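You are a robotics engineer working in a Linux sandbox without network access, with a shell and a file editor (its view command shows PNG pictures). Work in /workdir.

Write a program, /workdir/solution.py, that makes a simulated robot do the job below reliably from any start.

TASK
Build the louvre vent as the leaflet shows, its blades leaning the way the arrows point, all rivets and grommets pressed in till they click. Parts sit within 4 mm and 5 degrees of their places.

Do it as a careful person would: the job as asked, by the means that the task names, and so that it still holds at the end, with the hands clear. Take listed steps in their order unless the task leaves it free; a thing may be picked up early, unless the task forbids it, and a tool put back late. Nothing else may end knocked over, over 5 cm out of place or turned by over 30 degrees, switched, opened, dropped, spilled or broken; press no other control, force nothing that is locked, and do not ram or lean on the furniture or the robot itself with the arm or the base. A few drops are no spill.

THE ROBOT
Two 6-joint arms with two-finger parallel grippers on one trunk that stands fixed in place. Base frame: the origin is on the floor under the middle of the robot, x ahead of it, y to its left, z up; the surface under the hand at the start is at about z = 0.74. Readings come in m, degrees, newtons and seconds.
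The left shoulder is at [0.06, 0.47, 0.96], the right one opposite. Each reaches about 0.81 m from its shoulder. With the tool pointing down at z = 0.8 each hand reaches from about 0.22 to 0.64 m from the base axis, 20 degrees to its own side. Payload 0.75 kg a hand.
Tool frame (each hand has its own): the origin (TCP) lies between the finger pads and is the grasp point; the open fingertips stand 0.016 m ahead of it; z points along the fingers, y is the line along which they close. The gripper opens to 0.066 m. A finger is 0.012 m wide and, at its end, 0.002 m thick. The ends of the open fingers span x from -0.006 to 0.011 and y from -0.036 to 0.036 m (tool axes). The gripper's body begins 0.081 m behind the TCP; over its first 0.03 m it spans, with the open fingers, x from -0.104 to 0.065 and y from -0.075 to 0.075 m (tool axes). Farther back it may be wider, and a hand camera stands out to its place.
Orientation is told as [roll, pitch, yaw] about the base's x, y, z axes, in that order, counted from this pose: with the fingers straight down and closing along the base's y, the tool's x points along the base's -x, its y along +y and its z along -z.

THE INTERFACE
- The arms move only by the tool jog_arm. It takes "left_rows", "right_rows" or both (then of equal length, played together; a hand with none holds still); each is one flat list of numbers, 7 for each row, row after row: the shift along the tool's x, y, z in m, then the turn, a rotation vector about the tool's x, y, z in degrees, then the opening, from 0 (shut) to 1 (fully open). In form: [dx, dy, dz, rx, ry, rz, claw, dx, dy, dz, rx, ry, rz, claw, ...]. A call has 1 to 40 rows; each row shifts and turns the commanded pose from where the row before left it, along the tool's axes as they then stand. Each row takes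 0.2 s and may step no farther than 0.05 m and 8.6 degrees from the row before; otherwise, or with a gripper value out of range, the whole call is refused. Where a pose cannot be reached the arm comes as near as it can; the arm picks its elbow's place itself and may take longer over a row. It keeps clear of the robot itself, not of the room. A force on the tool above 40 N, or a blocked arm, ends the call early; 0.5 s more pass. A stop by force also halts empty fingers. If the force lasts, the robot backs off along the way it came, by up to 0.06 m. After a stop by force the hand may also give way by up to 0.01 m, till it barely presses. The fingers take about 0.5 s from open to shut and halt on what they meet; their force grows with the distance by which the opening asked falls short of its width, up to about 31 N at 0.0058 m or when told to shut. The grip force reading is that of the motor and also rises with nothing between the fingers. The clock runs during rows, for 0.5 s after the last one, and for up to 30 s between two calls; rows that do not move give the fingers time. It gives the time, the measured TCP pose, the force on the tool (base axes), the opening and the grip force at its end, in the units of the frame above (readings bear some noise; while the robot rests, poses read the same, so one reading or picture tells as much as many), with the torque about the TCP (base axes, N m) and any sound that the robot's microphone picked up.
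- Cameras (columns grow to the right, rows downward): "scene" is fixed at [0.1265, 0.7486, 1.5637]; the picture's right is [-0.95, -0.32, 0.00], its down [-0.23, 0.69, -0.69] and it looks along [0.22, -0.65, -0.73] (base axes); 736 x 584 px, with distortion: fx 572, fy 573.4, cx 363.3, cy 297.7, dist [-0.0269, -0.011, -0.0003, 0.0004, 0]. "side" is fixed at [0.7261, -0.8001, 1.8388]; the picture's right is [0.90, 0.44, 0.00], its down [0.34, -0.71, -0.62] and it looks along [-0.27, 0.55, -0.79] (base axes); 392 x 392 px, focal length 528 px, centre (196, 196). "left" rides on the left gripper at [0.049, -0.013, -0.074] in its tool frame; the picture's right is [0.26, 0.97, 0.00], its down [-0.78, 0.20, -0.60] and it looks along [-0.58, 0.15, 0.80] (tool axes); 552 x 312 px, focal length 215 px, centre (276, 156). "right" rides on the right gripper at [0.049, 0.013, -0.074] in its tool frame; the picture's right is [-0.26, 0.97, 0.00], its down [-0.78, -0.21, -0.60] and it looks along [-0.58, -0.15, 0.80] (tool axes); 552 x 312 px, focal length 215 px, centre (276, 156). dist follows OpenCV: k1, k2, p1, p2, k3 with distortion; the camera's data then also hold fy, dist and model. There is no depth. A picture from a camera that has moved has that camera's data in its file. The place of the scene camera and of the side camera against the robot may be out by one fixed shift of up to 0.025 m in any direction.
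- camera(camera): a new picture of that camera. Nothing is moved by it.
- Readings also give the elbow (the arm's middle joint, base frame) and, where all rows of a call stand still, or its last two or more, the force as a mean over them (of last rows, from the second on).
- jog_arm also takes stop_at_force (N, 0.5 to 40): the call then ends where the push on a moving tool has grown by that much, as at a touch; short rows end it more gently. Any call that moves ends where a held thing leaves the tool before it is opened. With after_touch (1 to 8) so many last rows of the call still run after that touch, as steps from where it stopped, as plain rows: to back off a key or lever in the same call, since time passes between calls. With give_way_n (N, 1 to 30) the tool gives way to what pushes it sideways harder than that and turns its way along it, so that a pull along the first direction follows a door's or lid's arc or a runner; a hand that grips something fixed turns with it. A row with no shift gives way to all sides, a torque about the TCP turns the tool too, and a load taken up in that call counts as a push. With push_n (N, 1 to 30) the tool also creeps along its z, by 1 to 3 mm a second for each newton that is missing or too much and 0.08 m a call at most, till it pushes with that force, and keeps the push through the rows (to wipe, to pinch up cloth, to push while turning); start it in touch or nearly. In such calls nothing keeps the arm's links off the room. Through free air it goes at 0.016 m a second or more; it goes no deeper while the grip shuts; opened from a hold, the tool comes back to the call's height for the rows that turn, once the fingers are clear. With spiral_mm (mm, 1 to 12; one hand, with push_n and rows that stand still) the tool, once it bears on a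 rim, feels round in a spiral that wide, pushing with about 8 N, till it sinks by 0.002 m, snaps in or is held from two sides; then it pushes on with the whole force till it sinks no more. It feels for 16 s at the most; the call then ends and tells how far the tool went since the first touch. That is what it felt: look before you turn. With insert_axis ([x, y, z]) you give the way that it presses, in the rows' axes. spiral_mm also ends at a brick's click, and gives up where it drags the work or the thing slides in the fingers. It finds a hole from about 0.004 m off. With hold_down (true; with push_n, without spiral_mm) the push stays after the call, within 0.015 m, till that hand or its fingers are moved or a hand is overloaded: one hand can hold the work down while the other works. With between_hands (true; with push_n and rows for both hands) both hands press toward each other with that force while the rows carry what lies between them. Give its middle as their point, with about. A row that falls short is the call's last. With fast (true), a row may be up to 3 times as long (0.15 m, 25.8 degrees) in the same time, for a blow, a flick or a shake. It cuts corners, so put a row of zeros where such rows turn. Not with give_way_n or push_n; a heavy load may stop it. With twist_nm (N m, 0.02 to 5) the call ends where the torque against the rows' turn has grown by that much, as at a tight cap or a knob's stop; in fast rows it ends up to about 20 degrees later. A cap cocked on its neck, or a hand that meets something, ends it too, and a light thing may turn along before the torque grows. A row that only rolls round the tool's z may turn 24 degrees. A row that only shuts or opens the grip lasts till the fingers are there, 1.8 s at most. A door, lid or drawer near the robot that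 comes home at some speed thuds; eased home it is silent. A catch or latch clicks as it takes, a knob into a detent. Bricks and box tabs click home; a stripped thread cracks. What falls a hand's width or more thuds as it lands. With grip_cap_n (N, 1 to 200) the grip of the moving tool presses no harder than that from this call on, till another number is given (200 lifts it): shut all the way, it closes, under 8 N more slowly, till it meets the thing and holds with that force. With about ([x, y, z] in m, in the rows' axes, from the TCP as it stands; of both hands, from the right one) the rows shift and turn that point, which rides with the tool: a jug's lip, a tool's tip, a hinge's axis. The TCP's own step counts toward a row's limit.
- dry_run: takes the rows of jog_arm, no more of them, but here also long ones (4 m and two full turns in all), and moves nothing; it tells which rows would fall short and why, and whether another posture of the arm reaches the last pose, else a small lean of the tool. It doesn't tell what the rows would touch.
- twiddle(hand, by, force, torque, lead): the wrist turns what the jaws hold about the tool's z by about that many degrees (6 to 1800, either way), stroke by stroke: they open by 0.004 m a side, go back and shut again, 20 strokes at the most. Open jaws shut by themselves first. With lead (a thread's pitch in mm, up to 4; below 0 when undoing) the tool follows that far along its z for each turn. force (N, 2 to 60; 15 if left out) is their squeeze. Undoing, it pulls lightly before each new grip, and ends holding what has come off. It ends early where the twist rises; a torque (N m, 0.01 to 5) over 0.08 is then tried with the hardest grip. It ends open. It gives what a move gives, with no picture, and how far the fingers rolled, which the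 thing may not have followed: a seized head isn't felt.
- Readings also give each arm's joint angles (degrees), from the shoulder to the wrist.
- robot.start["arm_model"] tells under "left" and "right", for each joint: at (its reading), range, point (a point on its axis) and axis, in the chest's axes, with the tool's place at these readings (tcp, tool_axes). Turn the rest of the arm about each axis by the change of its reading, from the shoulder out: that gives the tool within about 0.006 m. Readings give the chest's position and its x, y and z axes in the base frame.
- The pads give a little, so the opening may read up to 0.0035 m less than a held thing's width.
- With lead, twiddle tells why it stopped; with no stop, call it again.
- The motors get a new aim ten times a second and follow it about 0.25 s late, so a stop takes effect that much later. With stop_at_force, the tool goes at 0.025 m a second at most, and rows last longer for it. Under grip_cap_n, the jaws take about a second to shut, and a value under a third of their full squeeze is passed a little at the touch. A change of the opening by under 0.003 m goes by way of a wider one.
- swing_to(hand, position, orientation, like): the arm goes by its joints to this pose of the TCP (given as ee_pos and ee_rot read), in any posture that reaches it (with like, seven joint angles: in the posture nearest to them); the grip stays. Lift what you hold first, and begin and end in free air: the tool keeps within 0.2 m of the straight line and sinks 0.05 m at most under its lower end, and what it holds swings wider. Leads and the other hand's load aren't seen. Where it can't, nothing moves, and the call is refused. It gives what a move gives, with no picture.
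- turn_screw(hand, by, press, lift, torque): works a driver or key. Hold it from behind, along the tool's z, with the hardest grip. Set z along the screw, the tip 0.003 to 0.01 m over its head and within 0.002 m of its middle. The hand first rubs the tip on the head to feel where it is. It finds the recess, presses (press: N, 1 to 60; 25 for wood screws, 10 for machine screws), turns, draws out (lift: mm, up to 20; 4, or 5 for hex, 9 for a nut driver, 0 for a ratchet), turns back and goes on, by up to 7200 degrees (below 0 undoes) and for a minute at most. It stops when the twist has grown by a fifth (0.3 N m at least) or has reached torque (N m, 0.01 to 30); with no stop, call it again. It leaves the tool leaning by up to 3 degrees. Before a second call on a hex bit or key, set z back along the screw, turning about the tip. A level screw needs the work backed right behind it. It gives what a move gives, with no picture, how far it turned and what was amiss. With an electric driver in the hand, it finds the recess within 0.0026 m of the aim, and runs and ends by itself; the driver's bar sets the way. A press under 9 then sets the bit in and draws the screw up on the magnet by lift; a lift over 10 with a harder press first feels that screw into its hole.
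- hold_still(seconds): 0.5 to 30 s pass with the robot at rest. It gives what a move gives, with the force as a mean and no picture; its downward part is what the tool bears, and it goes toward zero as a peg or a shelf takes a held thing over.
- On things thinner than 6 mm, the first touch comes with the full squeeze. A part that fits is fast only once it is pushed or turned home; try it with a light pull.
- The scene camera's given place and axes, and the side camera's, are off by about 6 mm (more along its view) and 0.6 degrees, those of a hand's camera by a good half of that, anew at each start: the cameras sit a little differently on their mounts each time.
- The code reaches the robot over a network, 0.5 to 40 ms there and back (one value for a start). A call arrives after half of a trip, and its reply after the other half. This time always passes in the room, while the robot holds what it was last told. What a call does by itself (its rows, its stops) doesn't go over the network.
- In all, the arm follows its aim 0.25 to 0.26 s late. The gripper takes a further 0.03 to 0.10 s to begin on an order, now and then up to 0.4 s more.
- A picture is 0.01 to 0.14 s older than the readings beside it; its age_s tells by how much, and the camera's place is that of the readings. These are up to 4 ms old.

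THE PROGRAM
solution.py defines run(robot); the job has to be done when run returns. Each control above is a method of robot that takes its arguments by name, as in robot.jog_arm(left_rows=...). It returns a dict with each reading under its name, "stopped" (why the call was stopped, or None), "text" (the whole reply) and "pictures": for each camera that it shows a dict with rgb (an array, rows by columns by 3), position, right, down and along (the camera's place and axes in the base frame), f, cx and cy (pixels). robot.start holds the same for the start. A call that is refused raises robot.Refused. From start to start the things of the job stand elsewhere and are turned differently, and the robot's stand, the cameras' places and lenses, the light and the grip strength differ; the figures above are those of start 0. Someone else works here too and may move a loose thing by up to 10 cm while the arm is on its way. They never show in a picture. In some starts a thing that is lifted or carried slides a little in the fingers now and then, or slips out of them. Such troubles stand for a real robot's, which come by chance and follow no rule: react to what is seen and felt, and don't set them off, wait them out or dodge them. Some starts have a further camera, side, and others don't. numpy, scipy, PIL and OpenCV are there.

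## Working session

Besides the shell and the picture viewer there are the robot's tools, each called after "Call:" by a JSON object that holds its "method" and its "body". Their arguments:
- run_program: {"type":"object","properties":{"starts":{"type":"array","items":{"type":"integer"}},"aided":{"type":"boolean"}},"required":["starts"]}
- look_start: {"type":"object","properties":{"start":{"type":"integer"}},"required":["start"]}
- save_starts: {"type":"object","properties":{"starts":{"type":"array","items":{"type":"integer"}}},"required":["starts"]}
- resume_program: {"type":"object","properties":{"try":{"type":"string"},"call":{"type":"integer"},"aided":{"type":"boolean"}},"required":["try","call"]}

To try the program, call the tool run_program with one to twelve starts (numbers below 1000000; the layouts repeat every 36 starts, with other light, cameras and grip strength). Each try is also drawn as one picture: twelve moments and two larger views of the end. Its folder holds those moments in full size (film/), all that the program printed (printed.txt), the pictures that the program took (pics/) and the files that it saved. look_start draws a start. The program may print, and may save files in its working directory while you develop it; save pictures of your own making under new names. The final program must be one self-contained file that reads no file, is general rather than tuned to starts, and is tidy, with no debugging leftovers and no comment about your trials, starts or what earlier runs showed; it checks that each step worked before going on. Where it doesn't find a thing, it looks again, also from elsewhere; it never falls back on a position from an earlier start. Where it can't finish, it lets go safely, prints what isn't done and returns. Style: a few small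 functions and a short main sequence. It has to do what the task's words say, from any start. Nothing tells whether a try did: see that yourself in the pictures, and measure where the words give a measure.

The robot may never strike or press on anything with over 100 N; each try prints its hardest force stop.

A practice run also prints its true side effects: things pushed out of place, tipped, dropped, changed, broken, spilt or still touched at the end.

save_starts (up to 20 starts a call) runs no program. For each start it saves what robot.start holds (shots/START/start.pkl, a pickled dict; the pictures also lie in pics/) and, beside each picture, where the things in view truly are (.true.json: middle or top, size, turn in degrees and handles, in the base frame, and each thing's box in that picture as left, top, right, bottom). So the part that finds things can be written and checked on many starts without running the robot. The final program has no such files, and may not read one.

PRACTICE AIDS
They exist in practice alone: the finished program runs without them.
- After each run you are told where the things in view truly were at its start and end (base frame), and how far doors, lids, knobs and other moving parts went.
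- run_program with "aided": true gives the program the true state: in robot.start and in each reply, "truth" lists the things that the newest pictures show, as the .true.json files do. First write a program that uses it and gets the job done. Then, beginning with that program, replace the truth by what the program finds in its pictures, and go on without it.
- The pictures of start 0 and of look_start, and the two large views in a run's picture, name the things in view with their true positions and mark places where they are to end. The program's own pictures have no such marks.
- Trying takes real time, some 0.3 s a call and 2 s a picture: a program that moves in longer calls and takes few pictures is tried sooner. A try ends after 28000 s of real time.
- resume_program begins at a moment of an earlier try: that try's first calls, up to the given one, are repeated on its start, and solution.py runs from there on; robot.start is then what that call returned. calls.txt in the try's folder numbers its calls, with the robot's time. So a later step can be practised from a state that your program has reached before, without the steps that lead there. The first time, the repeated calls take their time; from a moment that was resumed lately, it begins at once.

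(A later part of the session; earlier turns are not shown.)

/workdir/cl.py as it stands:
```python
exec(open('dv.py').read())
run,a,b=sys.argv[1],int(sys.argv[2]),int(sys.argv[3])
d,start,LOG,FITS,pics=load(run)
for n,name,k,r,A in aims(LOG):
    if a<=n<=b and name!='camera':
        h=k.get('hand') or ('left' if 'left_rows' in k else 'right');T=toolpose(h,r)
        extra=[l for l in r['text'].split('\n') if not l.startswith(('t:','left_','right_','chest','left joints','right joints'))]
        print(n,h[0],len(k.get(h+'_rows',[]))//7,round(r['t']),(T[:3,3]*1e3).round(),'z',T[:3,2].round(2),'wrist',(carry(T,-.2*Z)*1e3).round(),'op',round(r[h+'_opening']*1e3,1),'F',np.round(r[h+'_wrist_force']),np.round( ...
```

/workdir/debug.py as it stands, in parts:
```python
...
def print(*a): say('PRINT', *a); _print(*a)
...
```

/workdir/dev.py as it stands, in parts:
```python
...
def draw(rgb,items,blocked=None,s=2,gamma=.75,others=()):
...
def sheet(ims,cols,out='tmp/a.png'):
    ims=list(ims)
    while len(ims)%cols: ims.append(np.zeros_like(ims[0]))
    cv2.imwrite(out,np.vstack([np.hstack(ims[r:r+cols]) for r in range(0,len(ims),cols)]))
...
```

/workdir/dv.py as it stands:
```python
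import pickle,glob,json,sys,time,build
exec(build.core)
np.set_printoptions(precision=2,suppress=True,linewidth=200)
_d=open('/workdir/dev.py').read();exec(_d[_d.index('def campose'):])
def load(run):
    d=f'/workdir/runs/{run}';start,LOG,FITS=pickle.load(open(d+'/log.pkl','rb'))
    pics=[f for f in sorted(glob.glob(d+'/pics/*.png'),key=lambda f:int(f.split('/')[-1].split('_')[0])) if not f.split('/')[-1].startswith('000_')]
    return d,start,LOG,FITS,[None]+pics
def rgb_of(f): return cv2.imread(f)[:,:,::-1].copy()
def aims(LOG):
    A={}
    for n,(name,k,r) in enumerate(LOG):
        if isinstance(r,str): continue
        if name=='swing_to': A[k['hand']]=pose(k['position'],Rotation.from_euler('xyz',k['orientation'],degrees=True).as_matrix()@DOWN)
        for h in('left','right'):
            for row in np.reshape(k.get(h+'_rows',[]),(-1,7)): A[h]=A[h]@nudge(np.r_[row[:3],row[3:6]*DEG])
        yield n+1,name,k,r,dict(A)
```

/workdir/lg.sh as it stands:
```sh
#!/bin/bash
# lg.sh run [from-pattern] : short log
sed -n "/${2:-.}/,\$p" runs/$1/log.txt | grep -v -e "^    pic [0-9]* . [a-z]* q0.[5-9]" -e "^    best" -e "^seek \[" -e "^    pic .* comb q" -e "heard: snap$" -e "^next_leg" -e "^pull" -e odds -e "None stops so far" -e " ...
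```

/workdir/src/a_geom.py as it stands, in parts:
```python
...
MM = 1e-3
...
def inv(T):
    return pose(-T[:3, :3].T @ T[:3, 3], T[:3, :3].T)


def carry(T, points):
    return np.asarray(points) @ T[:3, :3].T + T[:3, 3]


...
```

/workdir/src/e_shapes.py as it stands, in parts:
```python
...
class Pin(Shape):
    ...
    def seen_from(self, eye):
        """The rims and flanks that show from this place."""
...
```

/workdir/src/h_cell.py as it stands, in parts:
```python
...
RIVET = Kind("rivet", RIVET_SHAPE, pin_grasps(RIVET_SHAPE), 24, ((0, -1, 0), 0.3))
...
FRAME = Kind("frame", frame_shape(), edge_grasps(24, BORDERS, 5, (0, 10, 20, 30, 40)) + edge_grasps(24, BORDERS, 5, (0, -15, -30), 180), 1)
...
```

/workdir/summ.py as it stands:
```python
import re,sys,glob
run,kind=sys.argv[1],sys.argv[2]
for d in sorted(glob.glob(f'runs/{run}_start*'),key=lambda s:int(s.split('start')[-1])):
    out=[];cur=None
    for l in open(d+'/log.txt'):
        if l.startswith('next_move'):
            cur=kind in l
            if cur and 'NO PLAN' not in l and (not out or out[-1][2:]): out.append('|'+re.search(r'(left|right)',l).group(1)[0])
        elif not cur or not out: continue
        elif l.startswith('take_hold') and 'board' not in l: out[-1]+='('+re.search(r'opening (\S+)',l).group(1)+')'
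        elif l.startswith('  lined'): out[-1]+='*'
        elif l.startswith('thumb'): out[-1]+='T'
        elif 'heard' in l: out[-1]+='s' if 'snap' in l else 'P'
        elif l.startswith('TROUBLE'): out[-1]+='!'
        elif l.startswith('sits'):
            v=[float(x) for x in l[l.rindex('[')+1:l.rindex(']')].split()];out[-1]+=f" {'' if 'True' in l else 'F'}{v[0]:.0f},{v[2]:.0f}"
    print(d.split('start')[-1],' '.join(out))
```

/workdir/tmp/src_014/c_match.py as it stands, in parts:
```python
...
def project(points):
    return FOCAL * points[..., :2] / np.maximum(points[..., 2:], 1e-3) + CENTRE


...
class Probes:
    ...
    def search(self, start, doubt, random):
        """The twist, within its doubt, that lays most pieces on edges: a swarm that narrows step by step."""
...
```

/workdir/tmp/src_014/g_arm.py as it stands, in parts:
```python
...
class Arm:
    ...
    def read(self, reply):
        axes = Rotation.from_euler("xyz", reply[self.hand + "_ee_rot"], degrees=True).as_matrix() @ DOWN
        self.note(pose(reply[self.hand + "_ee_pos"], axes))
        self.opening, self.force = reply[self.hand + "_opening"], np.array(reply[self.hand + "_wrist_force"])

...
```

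View /workdir/tmp/a.png

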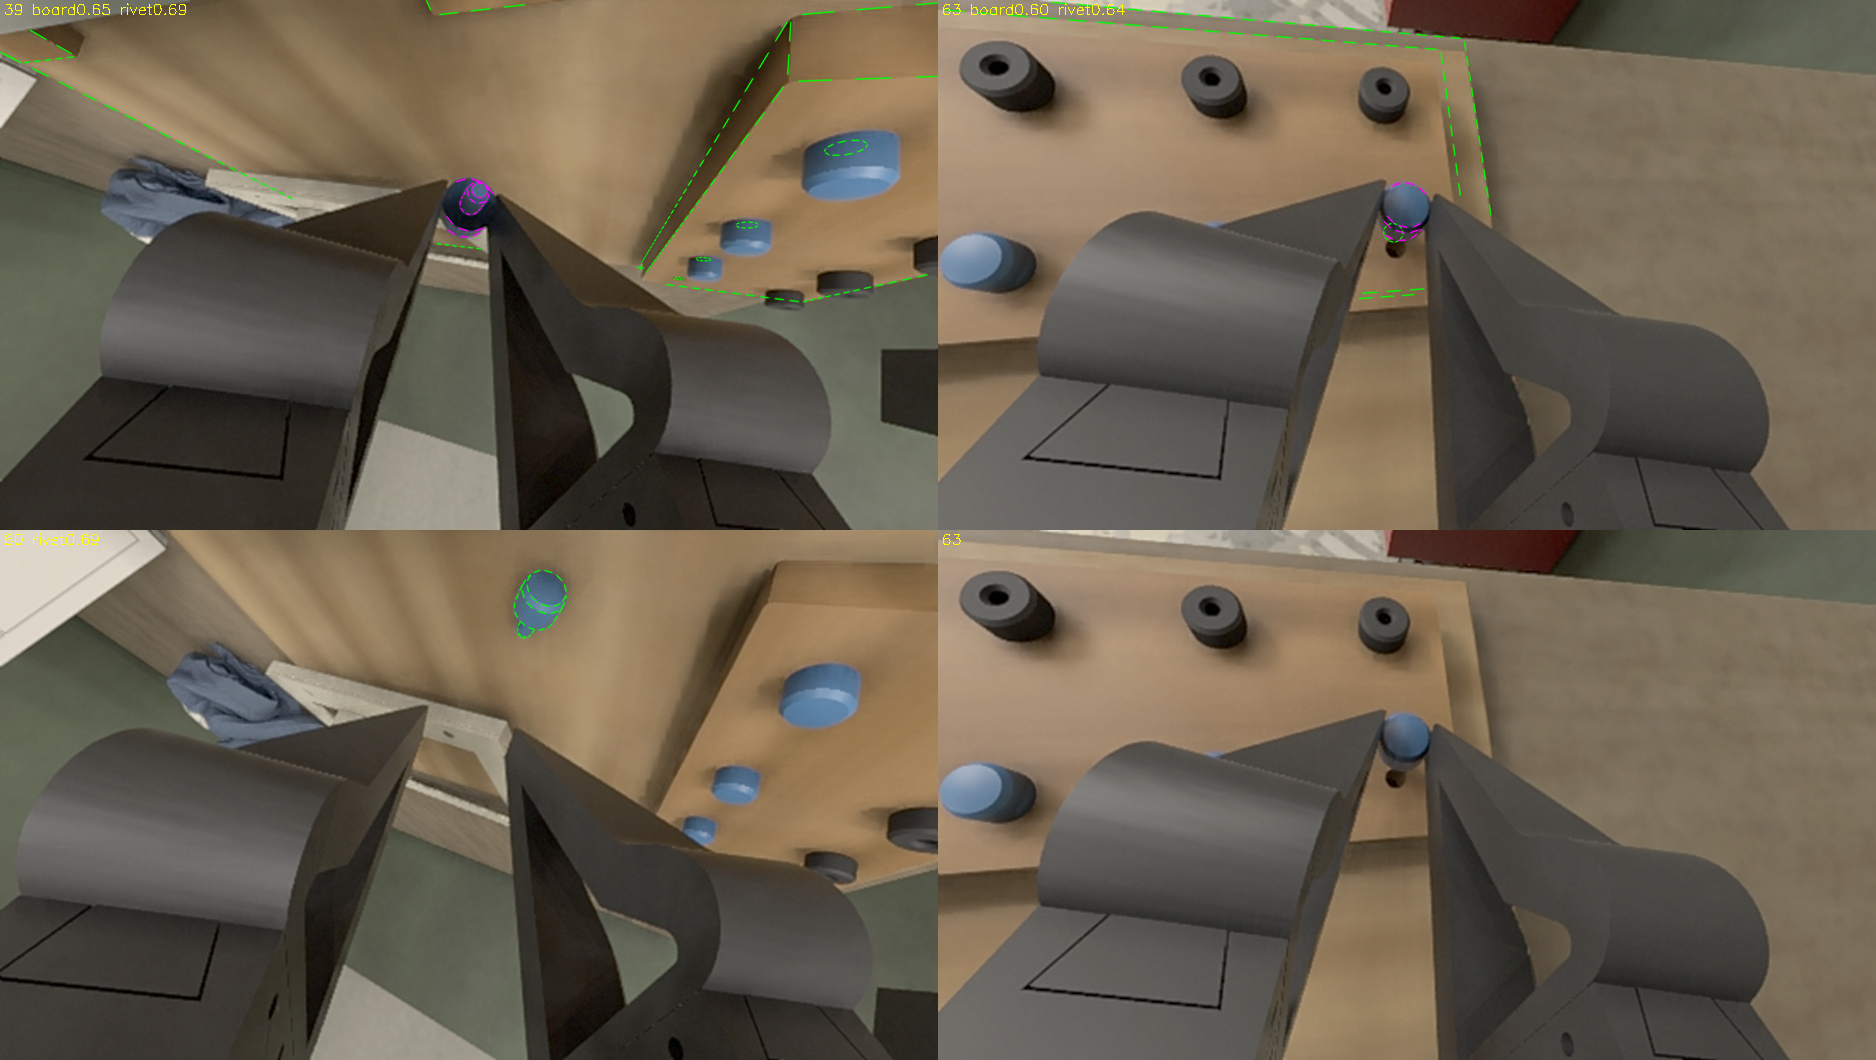

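```bash
cd /workdir; export OMP_NUM_THREADS=1 OPENBLAS_NUM_THREADS=1; python3 summ.py 015 rivet; ./lg.sh 015_start85 | awk '/^next_move.*frame/{p=1} p' | tail -n +12 | grep -v "^cramped\|sitlag" | head -70
```

```text
74 |l(13.4)* -1,-0 |l(13.8)* 0,0 |l(13.6)* -1,-0 |l(13.7)! |l(13.6)! |l(13.6)! |l(13.6)* 0,-1 |l(13.7)***********! |l(13.8)*******!
75 |l(13.3)* 0,0 |l(13.5)* 0,0 |l(13.3)* -2,1 |l(24.6)! |l(13.6)* -0,0 |l(13.6)* -0,0 |l(13.1)*********! |l(23.8)! |l(24.1)! |l! |l(13.3)* 0,1 |l(24.7)!
78 |l(13.1)* -0,-0 |l(13.2)* -1,-0 |l(13.3)* -0,-0 |l(13.4)* 0,0 |r(13.1)*s 1,-0 |l(13.3)**s 0,0 |l(13.6)**s -0,-0 |l(13.7)*s 0,0
80 |l(13.4)*** 0,0 |l(13.5)* -0,0 |l(13.3)* 0,0 |l(13.2)* -1,0 |r(13.8)***s 1,0 |r(13.4)*s 1,0 |r(13.7)*****s 1,-0 |l(13.5)*s 1,0!!!!!
82 |l(13.6)* -0,-0 |l(13.1)* -0,0 |l(13.4)* -0,0 |l(13.3)* 0,0 |r(13.8)*s 0,0 |l(13.4)*sP*s 1,-0 |l(13.5)**s 0,-0 |l(13.5)**s 0,-0
83 |l(32.0)! |l(21.5)* -0,0 |l(13.4)* -0,-0 |l(13.4)* 0,0 |l(13.2)* -0,1 |l(13.4)***** 0,0 |l(13.5)* -0,0 |r(13.2)*s -0,-0 |l(13.1)*s 0,-0 |l(13.6)*s -0,-0 |l(13.4)*s -0,0
85 |l(13.4)** -1,-0 |l(13.5)* -0,0 |l(13.3)* -0,0 |l(13.3)* -0,0 |l(13.5)* -0,0 |r(13.3)**************! |r(24.8)! |r(13.3)* -1,2 |r(24.6)! |r(13.6)*s 0,0 |l(13.3)***s -0,-0 |l(13.3)***s 1,0 |l(13.5)**s 0,0
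86 |l(13.3)* 0,0 |l(13.6)* 0,0 |l(13.2)* 0,0 |l(13.3)* 0,0 |r(13.7)**Ts -0,-0 |l(13.2)*s -0,-0 |l(13.3)*s 0,-0 |l(13.6)*s -0,0
91 |l(24.9)!!! |l(13.7)* -0,-0 |l(13.4)* -0,-0 |l(13.5)* -1,0 |l(13.7)* -1,-0
97 |l(13.4)* -1,-0 |l(13.1)* 0,-0 |l(13.3)* -1,0 |l(13.5)* -0,0
98 |l(13.3)* 0,0 |l(13.4)* -1,-0 |l(13.4)* -1,0 |l(13.3)* -1,-0 |l(13.2)* 0,0
102 |l(13.5)* 0,0 |l(13.5)* 0,0 |l(13.7)! |l(13.6)* -0,0 |l(13.4)* -1,-0 |l(24.2)! |l(13.4)* 1,1 |l(13.7)* 0,1 |r(13.6)*****s -0,-0 |l(13.6)*s 0,-0 |l(13.4)*s 0,-0 |l(13.6)*T! |r(24.5)!
sits [773 t1320] True frame [-0.3 -0.2 0.3 -0.3 0.1 0.3]
next_move [773 t1320] rivet right cost 4.1 lean 40>40 from [-150.8 190.1 13.8] to [94 -62 12] final True
take_hold [784 t1348] True rivet opening 13.3 err [1.5 -0.1 0.5 0 0.4 -0.1]
 lined [795 t1367] [0.5 0.9 0.7 0 -0.2 0]
 at 7 lag 2.9 [0.3 0.2 2.8 0.1 -0.2 -0.2] F [0 -1 6]
 at 7 lag 2.8 [0.4 0.2 2.8 0.2 -0.3 -0.1] F [-2 0 9]
 lined [800 t1372] [-0.8 0.2 -1.1 0 0 0] aside [-0.4 0.3]
 at 7 lag 2.6 [0.3 0 2.5 0 -0.1 0.1] F [-2 -2 5]
 at 3 lag 5.8 [1.7 1 5.7 0.4 -0.5 -0.1] F [1 1 6]
 at 3 lag 3.4 [0.7 0.2 3.4 0.3 0 -0.3] F [1 1 7]
 lined [808 t1381] [0.1 -0.9 0.1 -0.1 -0.1 0.1] aside [0.1 -0.7]
 at 7 lag 3.1 [-1.4 0.2 3.1 0.2 0.1 0] F [-4 -2 6]
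 at 7 lag 1.2 [1.1 1.1 0 0 -0.2 0.2] F [-3 0 4]
 at 3 lag 3.6 [2.1 1.3 3.5 0.3 -0.5 0] F [2 1 10]
 at 3 lag 3.6 [2 1.2 3.5 0.6 -0.3 -0.3] F [2 1 11]
 pic 279 r rivet WIDE q0.51/0.72 [0.8 2.4 -0.6 9.5 -2.6 0]
 lined [820 t1395] [0.4 0.6 1 -0.1 0 0.2] aside [0.5 0.7]
 at 7 lag 1.6 [0.1 -0.2 1.5 0.1 -0.2 0.3] F [4 2 4]
 at 3 lag 3.1 [0.9 0.1 3.1 0.2 -0.1 -0.2] F [-2 -2 3]
 at 3 lag 2.8 [1 0.7 2.7 0.1 -0.5 -0.1] F [2 0 9]
 at 1 lag 5.9 [1 1.1 5.8 0.2 -0.5 -0.1] F [0 -1 7]
 at 1 lag 5.9 [0.9 1.2 5.8 0.5 -0.4 0.1] F [-2 0 9]
 lined [835 t1412] [-1.1 0.1 -1 0.1 0.1 -0.1] aside [-1 -0.2]
 at 7 lag 1.7 [-0.2 -0.1 1.7 0.2 -0.3 0.1] F [-3 -2 6]
 at 3 lag 5.9 [2.3 1.6 5.8 0.5 -0.5 -0.4] F [-8 -5 3]
 at 3 lag 5.8 [2.3 1.6 5.7 0.5 -0.7 0] F [4 3 12]
 lined [844 t1422] [0.3 -0.8 1 0.1 0.1 -0.1] aside [0.9 -0.6]
 at 7 lag 1.0 [0.3 -0.1 1 0.1 -0.1 -0.1] F [2 -2 7]
 at 3 lag 5.2 [1 0.3 5.1 0.4 -0.3 -0.2] F [-1 -1 8]
 at 3 lag 5.2 [1.2 0.4 5.1 0.4 -0.5 0] F [-2 0 12]
 lined [851 t1428] [-0.2 0.9 0.1 0.2 0.2 0] aside [-0.3 1.2]
 at 7 lag 1.1 [0.7 0 1.1 -0.1 -0.2 0.4] F [0 -1 6]
 at 3 lag 4.9 [1.4 1 4.8 0.3 -0.2 0.1] F [-3 -2 9]
 at 3 lag 4.0 [1.8 0.8 3.9 0.3 -0.4 -0.1] F [3 1 7]
 lined [860 t1438] [-1.2 -1.3 0.2 0.1 -0.1 -0.1] aside [-0.6 -1.2]
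 at 7 lag 1.8 [-0.5 -0.6 1.7 0 0 0.3] F [-2 -1 3]
 at 3 lag 5.7 [1.1 0.4 5.6 0.3 -0.2 -0.1] F [-3 -3 7]
 at 3 lag 5.6 [1.7 0.9 5.5 0.3 -0.6 0] F [-3 -3 10]
 lined [870 t1450] [1.1 0.1 1.4 0.2 -0.3 0.1] aside [1.3 0.5]
 at 7 lag 2.5 [-0.1 0.1 2.5 0.2 -0.4 0.1] F [-1 1 1]
 at 3 lag 6.0 [0.7 0.6 6 0.2 -0.4 0.1] F [-6 -2 4]
 at 3 lag 2.6 [0.7 0.8 2.6 0.3 -0.3 0] F [1 1 7]
 at 1 lag 5.8 [1.3 0.9 5.7 0.5 -0.5 -0.1] F [-2 -2 5]
 at 1 lag 5.6 [1.6 0.8 5.5 0.3 -0.6 -0.3] F [0 0 9]
 lined [880 t1460] [-2 0.5 -1 -0.1 0 0.1] aside [-1.4 0.6]
 at 7 lag 1.9 [-0.7 0.2 1.8 0.1 -0.1 0.4] F [0 0 5]
 at 3 lag 5.8 [-0.4 0.2 5.8 0 -0.1 -0.1] F [-5 -3 6]
 at 3 lag 5.8 [0.5 0.6 5.7 0.3 -0.3 -0.1] F [-1 -2 8]
 lined [889 t1470] [1.2 -1.2 1.5 0 -0.1 0.3] aside [0.7 -1.4]
 at 7 lag 1.9 [1 -0.2 1.9 -0.1 -0.2 0.2] F [1 0 6]
 at 3 lag 5.8 [1.8 0.5 5.7 0.2 -0.5 0.1] F [-2 -2 8]
 at 3 lag 5.7 [2.3 1.1 5.6 0.5 -0.7 -0.1] F [1 0 12]
 lined [898 t1480] [0.5 1.7 -0.3 0.1 0.2 -0.2] aside [0.5 1.6]
 at 7 lag 1.4 [0.8 0.1 1.3 0.2 -0.4 -0.1] F [2 1 3]
 at 3 lag 3.1 [0.9 0.2 3 0.1 -0.2 -0.1] F [-4 -3 2]
 at 3 lag 2.6 [1.4 0.5 2.6 0.2 -0.4 -0.1] F [2 1 7]
 at 2 lag 5.6 [1.6 0.5 5.6 0.3 -0.4 -0.1] F [-4 -4 6]
 at 2 lag 2.8 [1.3 1.1 2.7 0.2 -0.7 -0.1] F [5 4 3]
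 lined [908 t1490] [-1 -1.4 0.2 -0.2 -0.1 -0.2] aside [-1.5 -0.9]
 at 7 lag 2.1 [-0.4 0.5 2.1 0.2 -0.1 0] F [-3 -2 5]
 at 3 lag 5.6 [2.5 1.9 5.4 0.5 -0.8 -0.2] F [-1 0 4]
 at 3 lag 4.4 [2.4 1.8 4.3 0.4 -1.1 0.2] F [5 5 6]
 lined [917 t1500] [2.3 -0.2 -0.7 0 -0.2 0] aside [1.8 -0.4]
 at 7 lag 0.9 [-0.4 0.4 0.9 0.3 -0.2 0.3] F [1 2 3]
 at 4 lag 3.0 [0.5 0.6 2.9 0.2 -0.3 -0.1] F [-4 -2 1]
 at 4 lag 2.0 [0.4 1.1 1.9 0.4 -0.2 -0.1] F [-2 1 4]
 at 2 lag 4.7 [-0.1 1.5 4.6 0.4 -0.2 -0.1] F [-5 -2 4]
 at 2 lag 3.0 [-0.1 1.8 3 0.3 -0.4 0] F [0 3 4]
TROUBLE [925 t1508] put the rivet does not go in
PRINT the rivet does not go in; that was attempt 1
```

```bash
cd /workdir; ./lg.sh 015_start80 | tail -32; python3 cl.py 015_start80 $(grep -m1 "TROUBLE" runs/015_start80/log.txt | sed 's/.*call \([0-9]*\).*/\1/' | awk '{print $1-6, $1+8}')
```

```text
 lined [882 t1390] [0.8 0.3 -1.1 0.3 0 0.2]
 at 7 lag 1.1 [-0.4 -0.1 1 -0.2 -0.2 -0.1] F [2 -2 2]
 at 3 lag 3.2 [0.7 -1.3 3.1 -0.3 -0.2 0.2] F [-6 10 1]
 at 3 lag 0.4 [-0.4 0.1 -1 0.2 0.1 0.2] F [4 -4 4]
 at 0 lag 1.5 [-0.3 -1.2 1.5 -0.2 -0.1 -0.1] F [2 -3 2]
 sitlag 0.5
sits [891 t1401] True rivet [0.6 0.2 0.3 0.1 0.1 0]
take_hold [902 t1427] True board opening 14.2 err [0.1 -0.2 -1.5 0 0.1 0]
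 !906 t1431.9 stopped in row 3 (right hand): the held thing left the tool; the commanded pose is now the measured one stopped in row 3 (right hand): the held thing left t
TROUBLE [906 t1432] pull the right arm was stopped
PRINT the right arm was stopped; that was attempt 1
recover [906 t1432] 
 pic 305 r frame q0.46 [0 0 0 0 0 0]
 pic 306 r frame q0.42 [0 0 0 0 0 0]
take_hold [916 t1453] False board opening 23.5 err [0.2 -0.6 -21.4 -0.1 0.2 -0.1]
TROUBLE [916 t1453] slide_board the board was not gripped
PRINT the board was not gripped; that was attempt 2
recover [916 t1453] 
take_hold [922 t1470] False board opening 23.7 err [1 1.3 -54.9 0.1 -0.3 -1]
TROUBLE [922 t1470] slide_board the board was not gripped
PRINT the board was not gripped; that was attempt 3
recover [922 t1470] 
 pic 310 r frame q0.45 [0 0 0 0 0 0]
take_hold [928 t1487] False board opening 23.8 err [0.3 1.5 -55 0.2 0 -1.2]
TROUBLE [928 t1487] slide_board the board was not gripped
PRINT the board was not gripped; that was attempt 4
recover [928 t1487] 
 pic 312 r frame q0.44 [0 0 0 0 0 0]
take_hold [934 t1503] False board opening 23.8 err [0 1.2 -54.4 0.2 -0.2 -0.7]
TROUBLE [934 t1503] slide_board the board was not gripped
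PRINT the board was not gripped; that was attempt 5
PRINT Not done, because the board was not gripped: clear away
900 r 4 1425 [ 288. -180.  776.] z [ 0.01  0.03 -1.  ] wrist [ 285. -186.  976.] op 23.7 F [ 0.  0. -2.] [ 52  24   0 118   1  36  48] el [ 170 -333 1214] 
901 r 4 1426 [ 288. -180.  776.] z [ 0.01  0.03 -1.  ] wrist [ 286. -187.  976.] op 23.7 F [-1. -0. -1.] [ 52  24   0 118   1  37  47] el [ 168 -334 1212] 
902 r 3 1427 [ 288. -180.  776.] z [ 0.01  0.03 -1.  ] wrist [ 286. -187.  976.] op 14.2 F [-0. -2.  0.] [ 52  24   0 118   1  37  47] el [ 168 -334 1212] 
903 r 2 1428 [ 294. -182.  776.] z [ 0.01  0.03 -1.  ] wrist [ 292. -188.  975.] op 14.2 F [-16.  -1.   0.] [ 50  24   0 117   1  37  46] el [ 172 -332 1211] 
904 r 3 1429 [ 305. -183.  776.] z [ 0.02  0.03 -1.  ] wrist [ 302. -188.  976.] op 14.2 F [-15.  -6.  -6.] [ 49  25   0 116   0  38  45] el [ 178 -332 1207] 
905 r 2 1430 [ 307. -183.  776.] z [ 0.01  0.02 -1.  ] wrist [ 306. -187.  976.] op 14.2 F [-19. -10.   4.] [ 49  26   0 115   1  39  44] el [ 182 -333 1204] 
906 r 3 1432 [ 333. -179.  786.] z [ 0.05  0.05 -1.  ] wrist [ 323. -189.  985.] op 0.0 F [-0. -1. -0.] [ 47  25   0 112   0  39  44] el [ 184 -336 1206] ng left the tool; the commanded pose is now the measured one
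907 r 3 1433 [ 333. -179.  785.] z [ 0.05  0.05 -1.  ] wrist [ 323. -189.  985.] op 5.9 F [-1. -1. -0.] [ 47  25   0 112   0  39  44] el [ 184 -336 1206] 
908 r 6 1435 [ 334. -178.  821.] z [ 0.06  0.06 -1.  ] wrist [ 323. -190. 1020.] op 5.9 F [ 0.  1. -0.] [ 47  20   0 112   0  43  44] el [ 169 -351 1220] 
909 r 15 1439 [ 334. -178.  968.] z [ 0.07  0.08 -0.99] wrist [ 320. -193. 1167.] op 65.9 F [-2. -2. -2.] [ 47   6   0 100   0  68  43] el [ 124 -404 1251] 
910 r 0 1440 [ 334. -178.  968.] z [ 0.07  0.08 -0.99] wrist [ 320. -193. 1167.] op 65.9 F [-1. -2.  0.] [ 47   6   0 100   0  68  43] el [ 124 -404 1251] 
911 r 18 1444 [ 432. -108.  965.] z [-0.12  0.03 -0.99] wrist [ 456. -115. 1163.] op 65.9 F [-1. -1.  1.] [42 38  0 51  6 95 37] el [ 235 -317 1158] 
913 r 25 1451 [ 288. -177.  829.] z [ 0.01  0.03 -1.  ] wrist [ 286. -183. 1029.] op 23.5 F [-0. -0. -0.] [ 52  17   0 116   1  46  47] el [ 151 -360 1229] 
```

```bash
cd /workdir; export OMP_NUM_THREADS=1 OPENBLAS_NUM_THREADS=1; cat > t23.py <<'E'
exec(open('dv.py').read())
ims=[]
for run in ('015_start75','015_start85','015_start102','015_start80','015_start78','015_start83'):
    d,start,LOG,FITS,pics=load(run);cams=[r for nm,k,r in LOG if nm=='camera']
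    F=[f for f in FITS if f[2]=='frame' and f[3]>.55]
    # first frame fit after the frame has been seated that is followed by a rivet fit
    R=[f[0] for f in FITS if f[2]=='rivet' and f[0]>F[3][0]+60]
    f=[f for f in F if f[0] in R and np.linalg.norm(carry(f[5],np.array([94,-62,12])*MM))<.16][0]
    T=cams[f[0]-1]['truth'];print(run,f[0],[(t['name'][:6],t['centre'],t['yaw'],t['tilt']) for t in T if 'frame' in t['name'] or 'hous' in t['name']])
    rgb=rgb_of(pics[f[0]]);s=5;c=project(carry(f[5],np.array([[94,-62,12]])*MM))[0];x,y=(np.clip(c,[60,45],[491,266])*s).astype(int)
    g=[h for h in FITS if h[0]==f[0] and h[2]=='rivet'][0]
    im=draw(rgb,[(FRAME.shape,f[5]),(RIVET.shape.seen_from(inv(g[5])[:3,3]),g[5])],None,s=s,gamma=.7)[y-225:y+225,x-300:x+300].copy();cv2.putText(im,f'{run} {f[0]}',(3,14),0,.5,(0,255,255));ims.append(im)
sheet(ims,3)
E
python3 t23.py
```

```text
Traceback (most recent call last):
  File "/workdir/t23.py", line 8, in <module>
    f=[f for f in F if f[0] in R and np.linalg.norm(carry(f[5],np.array([94,-62,12])*MM))<.16][0]
      ~~~~~~~~~~~~~~~~~~~~~~~~~~~~~~~~~~~~~~~~~~~~~~~~~~~~~~~~~~~~~~~~~~~~~~~~~~~~~~~~~~~~~~~~^^^
IndexError: list index out of range
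```

View /workdir/tmp/a.png

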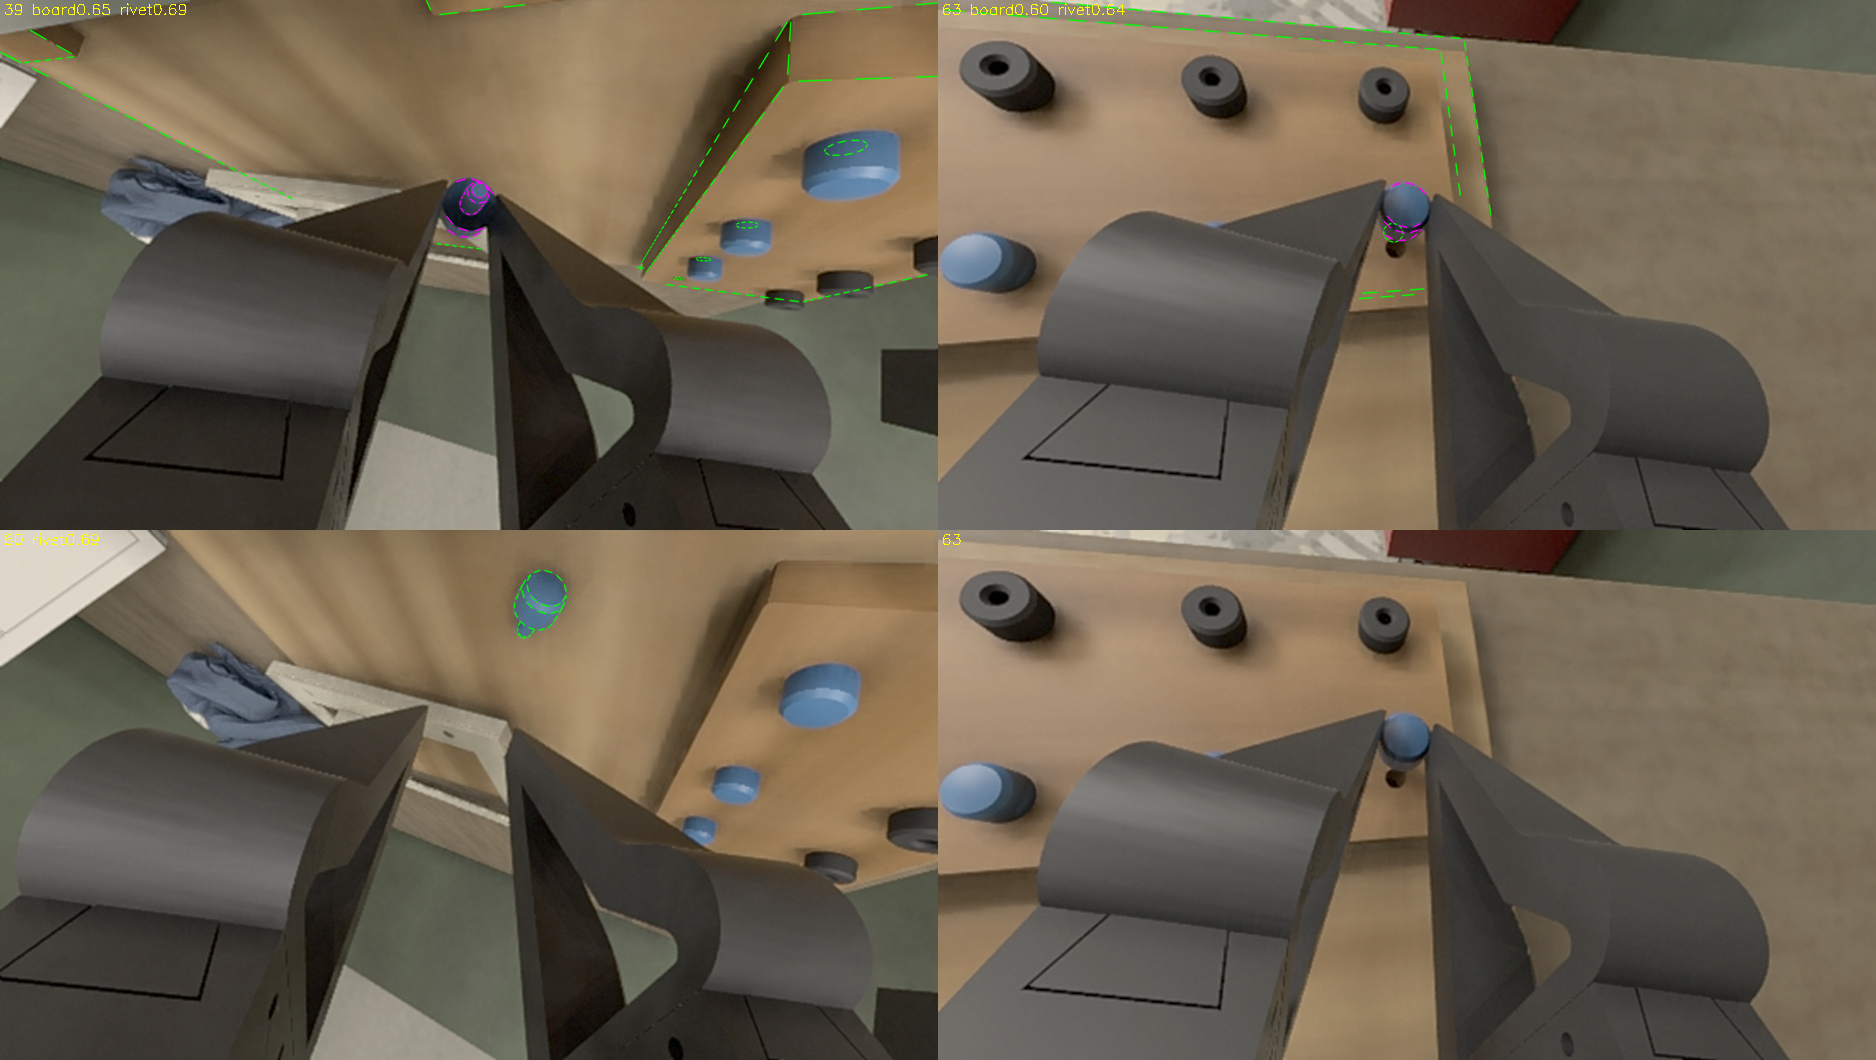

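```bash
cd /workdir; export OMP_NUM_THREADS=1 OPENBLAS_NUM_THREADS=1; cat > t23.py <<'E'
exec(open('dv.py').read())
import re
ims=[]
for run,skip in (('015_start75',0),('015_start75',3),('015_start75',7),('015_start85',0),('015_start85',5),('015_start102',0)):
    d,start,LOG,FITS,pics=load(run);cams=[r for nm,k,r in LOG if nm=='camera']
    txt=open(d+'/log.txt').read();txt=txt[re.search(r'to \[ *94\. +-62',txt).start():]
    P=[int(re.findall(r'pic (\d+)',part)[-1]) for part in txt.split('  lined')[:skip+1]];n=P[-1]
    f=[f for f in FITS if f[0]==n and f[2]=='frame'][0]
    T=cams[n-1]['truth'];print(run,n,[(t['name'][:6],t['centre'],t['yaw'],t['tilt']) for t in T if 'frame' in t['name'] or 'hous' in t['name'] or 'rivet' in t['name'] and t['centre'][2]>.8])
    rgb=rgb_of(pics[n]);s=6;c=project(carry(f[5],np.array([[94,-62,12]])*MM))[0];x,y=(np.clip(c,[60,45],[491,266])*s).astype(int)
    g=[h for h in FITS if h[0]==f[0] and h[2]=='rivet'][0]
    im=draw(rgb,[(FRAME.shape,f[5]),(RIVET.shape.seen_from(inv(g[5])[:3,3]),g[5])],None,s=s,gamma=.7)[y-225:y+225,x-300:x+300].copy();cv2.putText(im,f'{run} {f[0]} {f[3]:.2f} {g[3]:.2f}',(3,14),0,.5,(0,255,255));ims.append(im)
sheet(ims,3)
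E
python3 t23.py
```

```text
015_start75 329 [('face f', [0.463, 0.071, 0.823], -90.0, 0), ('push r', [0.554, 0.013, 0.834], -167.0, 1)]
015_start75 332 [('face f', [0.463, 0.071, 0.823], -90.0, 0), ('push r', [0.554, 0.013, 0.834], -167.0, 0)]
015_start75 336 [('face f', [0.462, 0.071, 0.823], -90.0, 0), ('push r', [0.55, 0.016, 0.836], -167.0, 1)]
015_start85 276 [('face f', [0.456, -0.032, 0.823], -90.0, 0), ('push r', [0.548, -0.097, 0.836], 83.0, 2)]
015_start85 281 [('face f', [0.455, -0.033, 0.823], -90.0, 0), ('push r', [0.546, -0.098, 0.837], 84.0, 2)]
015_start102 363 [('face f', [0.468, -0.029, 0.823], -90.0, 0)]
```

View /workdir/tmp/a.png

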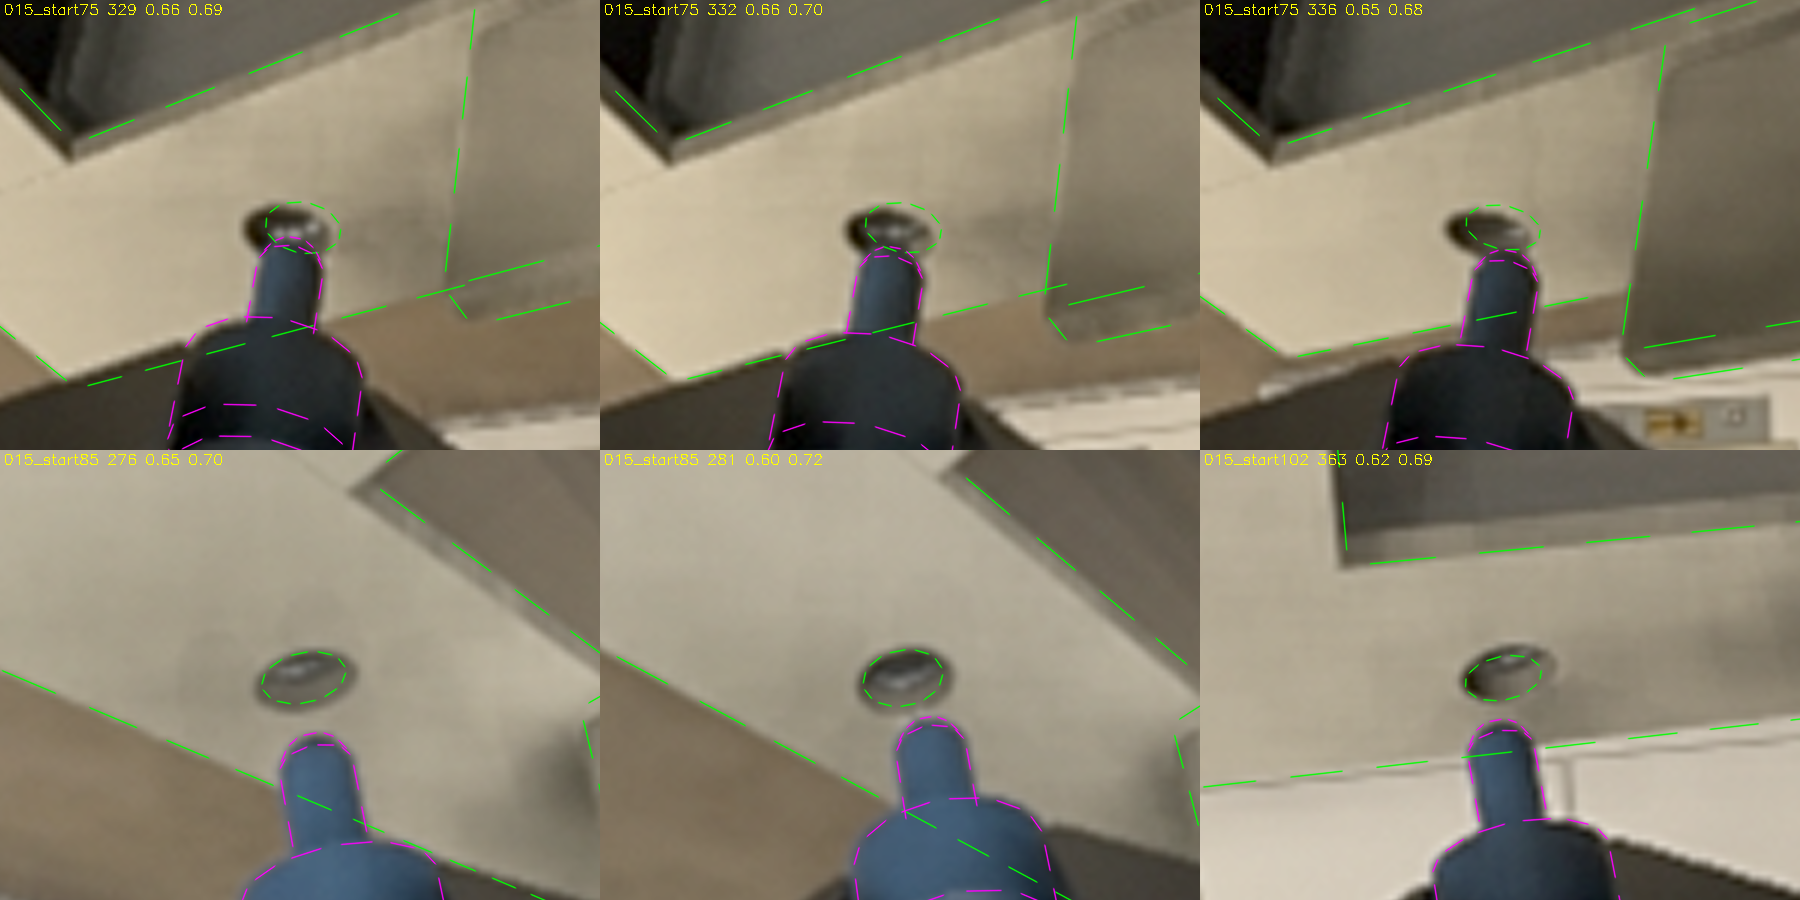

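```bash
cd /workdir; ./lg.sh 015_start98 | awk '/^next_move.*comb/{p=1} p' | grep -v "^cramped\|sitlag" | head -40; for c in $(grep "left the tool" runs/015_start98/log.txt | sed 's/.*call \([0-9]*\).*/\1/'); do python3 cl.py 015_start98 $((c-2)) $c; done; echo; grep -c "left the tool" runs/01[0-5]*/log.txt | grep -v ":0"; grep -h -B3 "left the tool" runs/0*/log.txt | grep -e take_hold -e "left the tool" | cut -c1-110
```

```text
next_move [514 t899] comb right cost 0.9 lean 10>10 from [-155 -0.5 0] to [0 -86 14.5] final True
take_hold [524 t920] True comb opening 10.3 err [-0.7 0.9 0.5 -0.1 -0.1 0]
 lined [534 t940] [-0.6 0.2 -0.6 -0.1 0 0.1]
 at 43 lag 0.8 [-0.7 -0.4 -1 0 -0.1 -0.3] F [0 -2 1]
 at 42 lag 1.0 [-0.8 0.8 -0.5 0.2 0.1 0.2] F [6 7 -3]
 at 34 lag 0.4 [-0.3 0.3 -0.4 0.3 -0.2 0] F [1 2 2]
 at 27 lag 0.4 [-0.6 -0.1 -0.9 -0.2 0.2 0] F [-5 -5 0]
 at 22 lag 0.6 [-0.5 0.5 -1.1 0.1 0.1 0.1] F [-1 1 0]
sits [553 t954] True comb [0.2 0.9 0 0.1 -0.2 0]
next_move [553 t954] comb left cost 5.6 lean 0>0 from [-210 -0.5 0] to [0 86 14.5] final True
take_hold [567 t986] True comb opening 10.1 err [2.6 -0.7 -1.2 0.1 0.3 -0.1]
 !568 t987.8 stopped in row 6 (left hand): the held thing left the tool; the commanded pose is now the measured one stopped in row 6 (left hand): the held thing left the 
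TROUBLE [568 t988] pick the left arm was stopped
PRINT the left arm was stopped; that was attempt 1
recover [568 t988] 
seek [576 t1008] [[-209.0, -0.0, 1.0, 1.0, 0]]
next_move [576 t1008] comb left cost 7.8 lean 11>10 from [-208.7 -0.3 0.8] to [0 86 14.5] final True
take_hold [583 t1030] True comb opening 10.2 err [-0.1 0.2 0.9 0.1 -0.1 -0.2]
 !585 t1035.9 stopped in row 15 (left hand): the held thing left the tool; the commanded pose is now the measured one stopped in row 15 (left hand): the held thing left t
TROUBLE [585 t1036] put the left arm was stopped
PRINT the left arm was stopped; that was attempt 2
recover [585 t1036] 
seek [591 t1050] [[-30.0, 145.0, -1.0, 1.0, 91]]
next_move [591 t1050] comb left cost 5.2 lean 9>0 from [-30.2 145.2 -0.5] to [0 86 14.5] final True
take_hold [593 t1065] False comb opening 21.2 err [-1 -11.7 -57 -0.2 0.3 0]
TROUBLE [593 t1065] pick the comb is not where it was
PRINT the comb is not where it was; that was attempt 3
recover [593 t1065] 
seek [599 t1082] [[-135.0, 265.0, 3.0, 1.0, -180]]
next_move [599 t1082] comb left cost 2.6 lean 18>20 from [-135.3 265.5 3.2] to [0 86 14.5] final True
take_hold [601 t1096] False comb opening 21.0 err [-15.5 -2.2 -50.8 0.3 0.3 -0.1]
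TROUBLE [601 t1096] pick the comb is not where it was
PRINT the comb is not where it was; that was attempt 4
recover [601 t1096] 
seek [609 t1125] [[-135.0, 282.0, 4.0, 1.0, 1]]
next_move [609 t1125] comb left cost 4.0 lean 10>10 from [-135.2 282 4] to [0 86 14.5] final True
take_hold [613 t1140] False comb opening 20.6 err [-4.2 0.2 -21.6 -0.1 -0.3 -0.1]
TROUBLE [613 t1140] pick the comb is not where it was
PRINT the comb is not where it was; that was attempt 5
PRINT Not done, because the comb is not where it was: fit combs, fit blades, fit frame, fit rivets
566 l 4 984 [256. -35. 799.] z [-0.01 -0.03 -1.  ] wrist [258. -29. 999.] op 20.9 F [ 0. -2. -0.] [ 68  48   0  66   1  65 162] el [ 158  226 1118] 
567 l 3 986 [257. -36. 799.] z [-0.01 -0.03 -1.  ] wrist [258. -29. 999.] op 10.1 F [-0. -1. -0.] [ 68  48   0  66   1  65 163] el [ 159  227 1119] 
568 l 6 988 [257. -40. 819.] z [-0.   -0.04 -1.  ] wrist [ 258.  -32. 1019.] op 0.4 F [-0.  2. -0.] [ 68  46   0  64   1  68 163] el [ 157  228 1123] ng left the tool; the commanded pose is now the measured one
583 l 3 1030 [255. -39. 797.] z [ 0.01  0.15 -0.99] wrist [253. -70. 995.] op 10.2 F [ 2. -6.  1.] [ 70  57   0  48  -3  83 166] el [ 157  204 1072] 
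584 l 6 1032 [255. -38. 815.] z [ 0.01  0.16 -0.99] wrist [ 253.  -70. 1012.] op 10.1 F [ 3. -7. -0.] [ 70  56   0  48  -3  85 166] el [ 156  202 1081] 
585 l 27 1036 [343. -14. 898.] z [ 0.07  0.07 -1.  ] wrist [ 329.  -27. 1098.] op 0.0 F [-4.  9. -2.] [ 62  49   0  44  -5  89 120] el [ 188  238 1113] ng left the tool; the commanded pose is now the measured one

runs/013_start15/log.txt:1
runs/013_start26/log.txt:1
runs/013_start8/log.txt:1
runs/014_start26/log.txt:1
runs/015_start80/log.txt:1
runs/015_start98/log.txt:2
  ! call 321 t534.9 stopped in row 6 (left hand): the held thing left the tool; the commanded pose is now the 
take_hold -> [call 123 t221] True comb opening 10.2 err [ 1.   0.   1.3 -0.1  0.1  0. ] q [ 58.8  36.6  86.3  
  ! call 125 t225.3 stopped in row 10 (right hand): the held thing left the tool; the commanded pose is now th
take_hold -> [call 118 t191] True comb opening 10.2 err [-0.1 -0.4 -0.5 -0.  -0.1 -0.1] q [ 50.7  22.6 111.4  
  ! call 119 t192.9 stopped in row 6 (right hand): the held thing left the tool; the commanded pose is now the
take_hold -> [call 839 t1432] True frame opening 22.4 err [ 1.  -0.1  0.5 -0.  -0.1  0.2] q [ 42.4  44.8  83.7
  ! call 841 t1434.8 stopped in row 1 (left hand): the held thing left the tool; the commanded pose is now the
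take_hold -> [call 902 t1427] True board opening 14.2 err [ 0.1 -0.2 -1.5  0.   0.1  0. ] q [ 51.5  23.7 117.8
  ! call 906 t1431.9 stopped in row 3 (right hand): the held thing left the tool; the commanded pose is now th
take_hold -> [call 567 t986] True comb opening 10.1 err [ 2.6 -0.7 -1.2  0.1  0.3 -0.1] q [ 68.4  47.5  66.   
  ! call 568 t987.8 stopped in row 6 (left hand): the held thing left the tool; the commanded pose is now the 
take_hold -> [call 583 t1030] True comb opening 10.2 err [-0.1  0.2  0.9  0.1 -0.1 -0.2] q [ 70.3  57.   48.2 
  ! call 585 t1035.9 stopped in row 15 (left hand): the held thing left the tool; the commanded pose is now th
```

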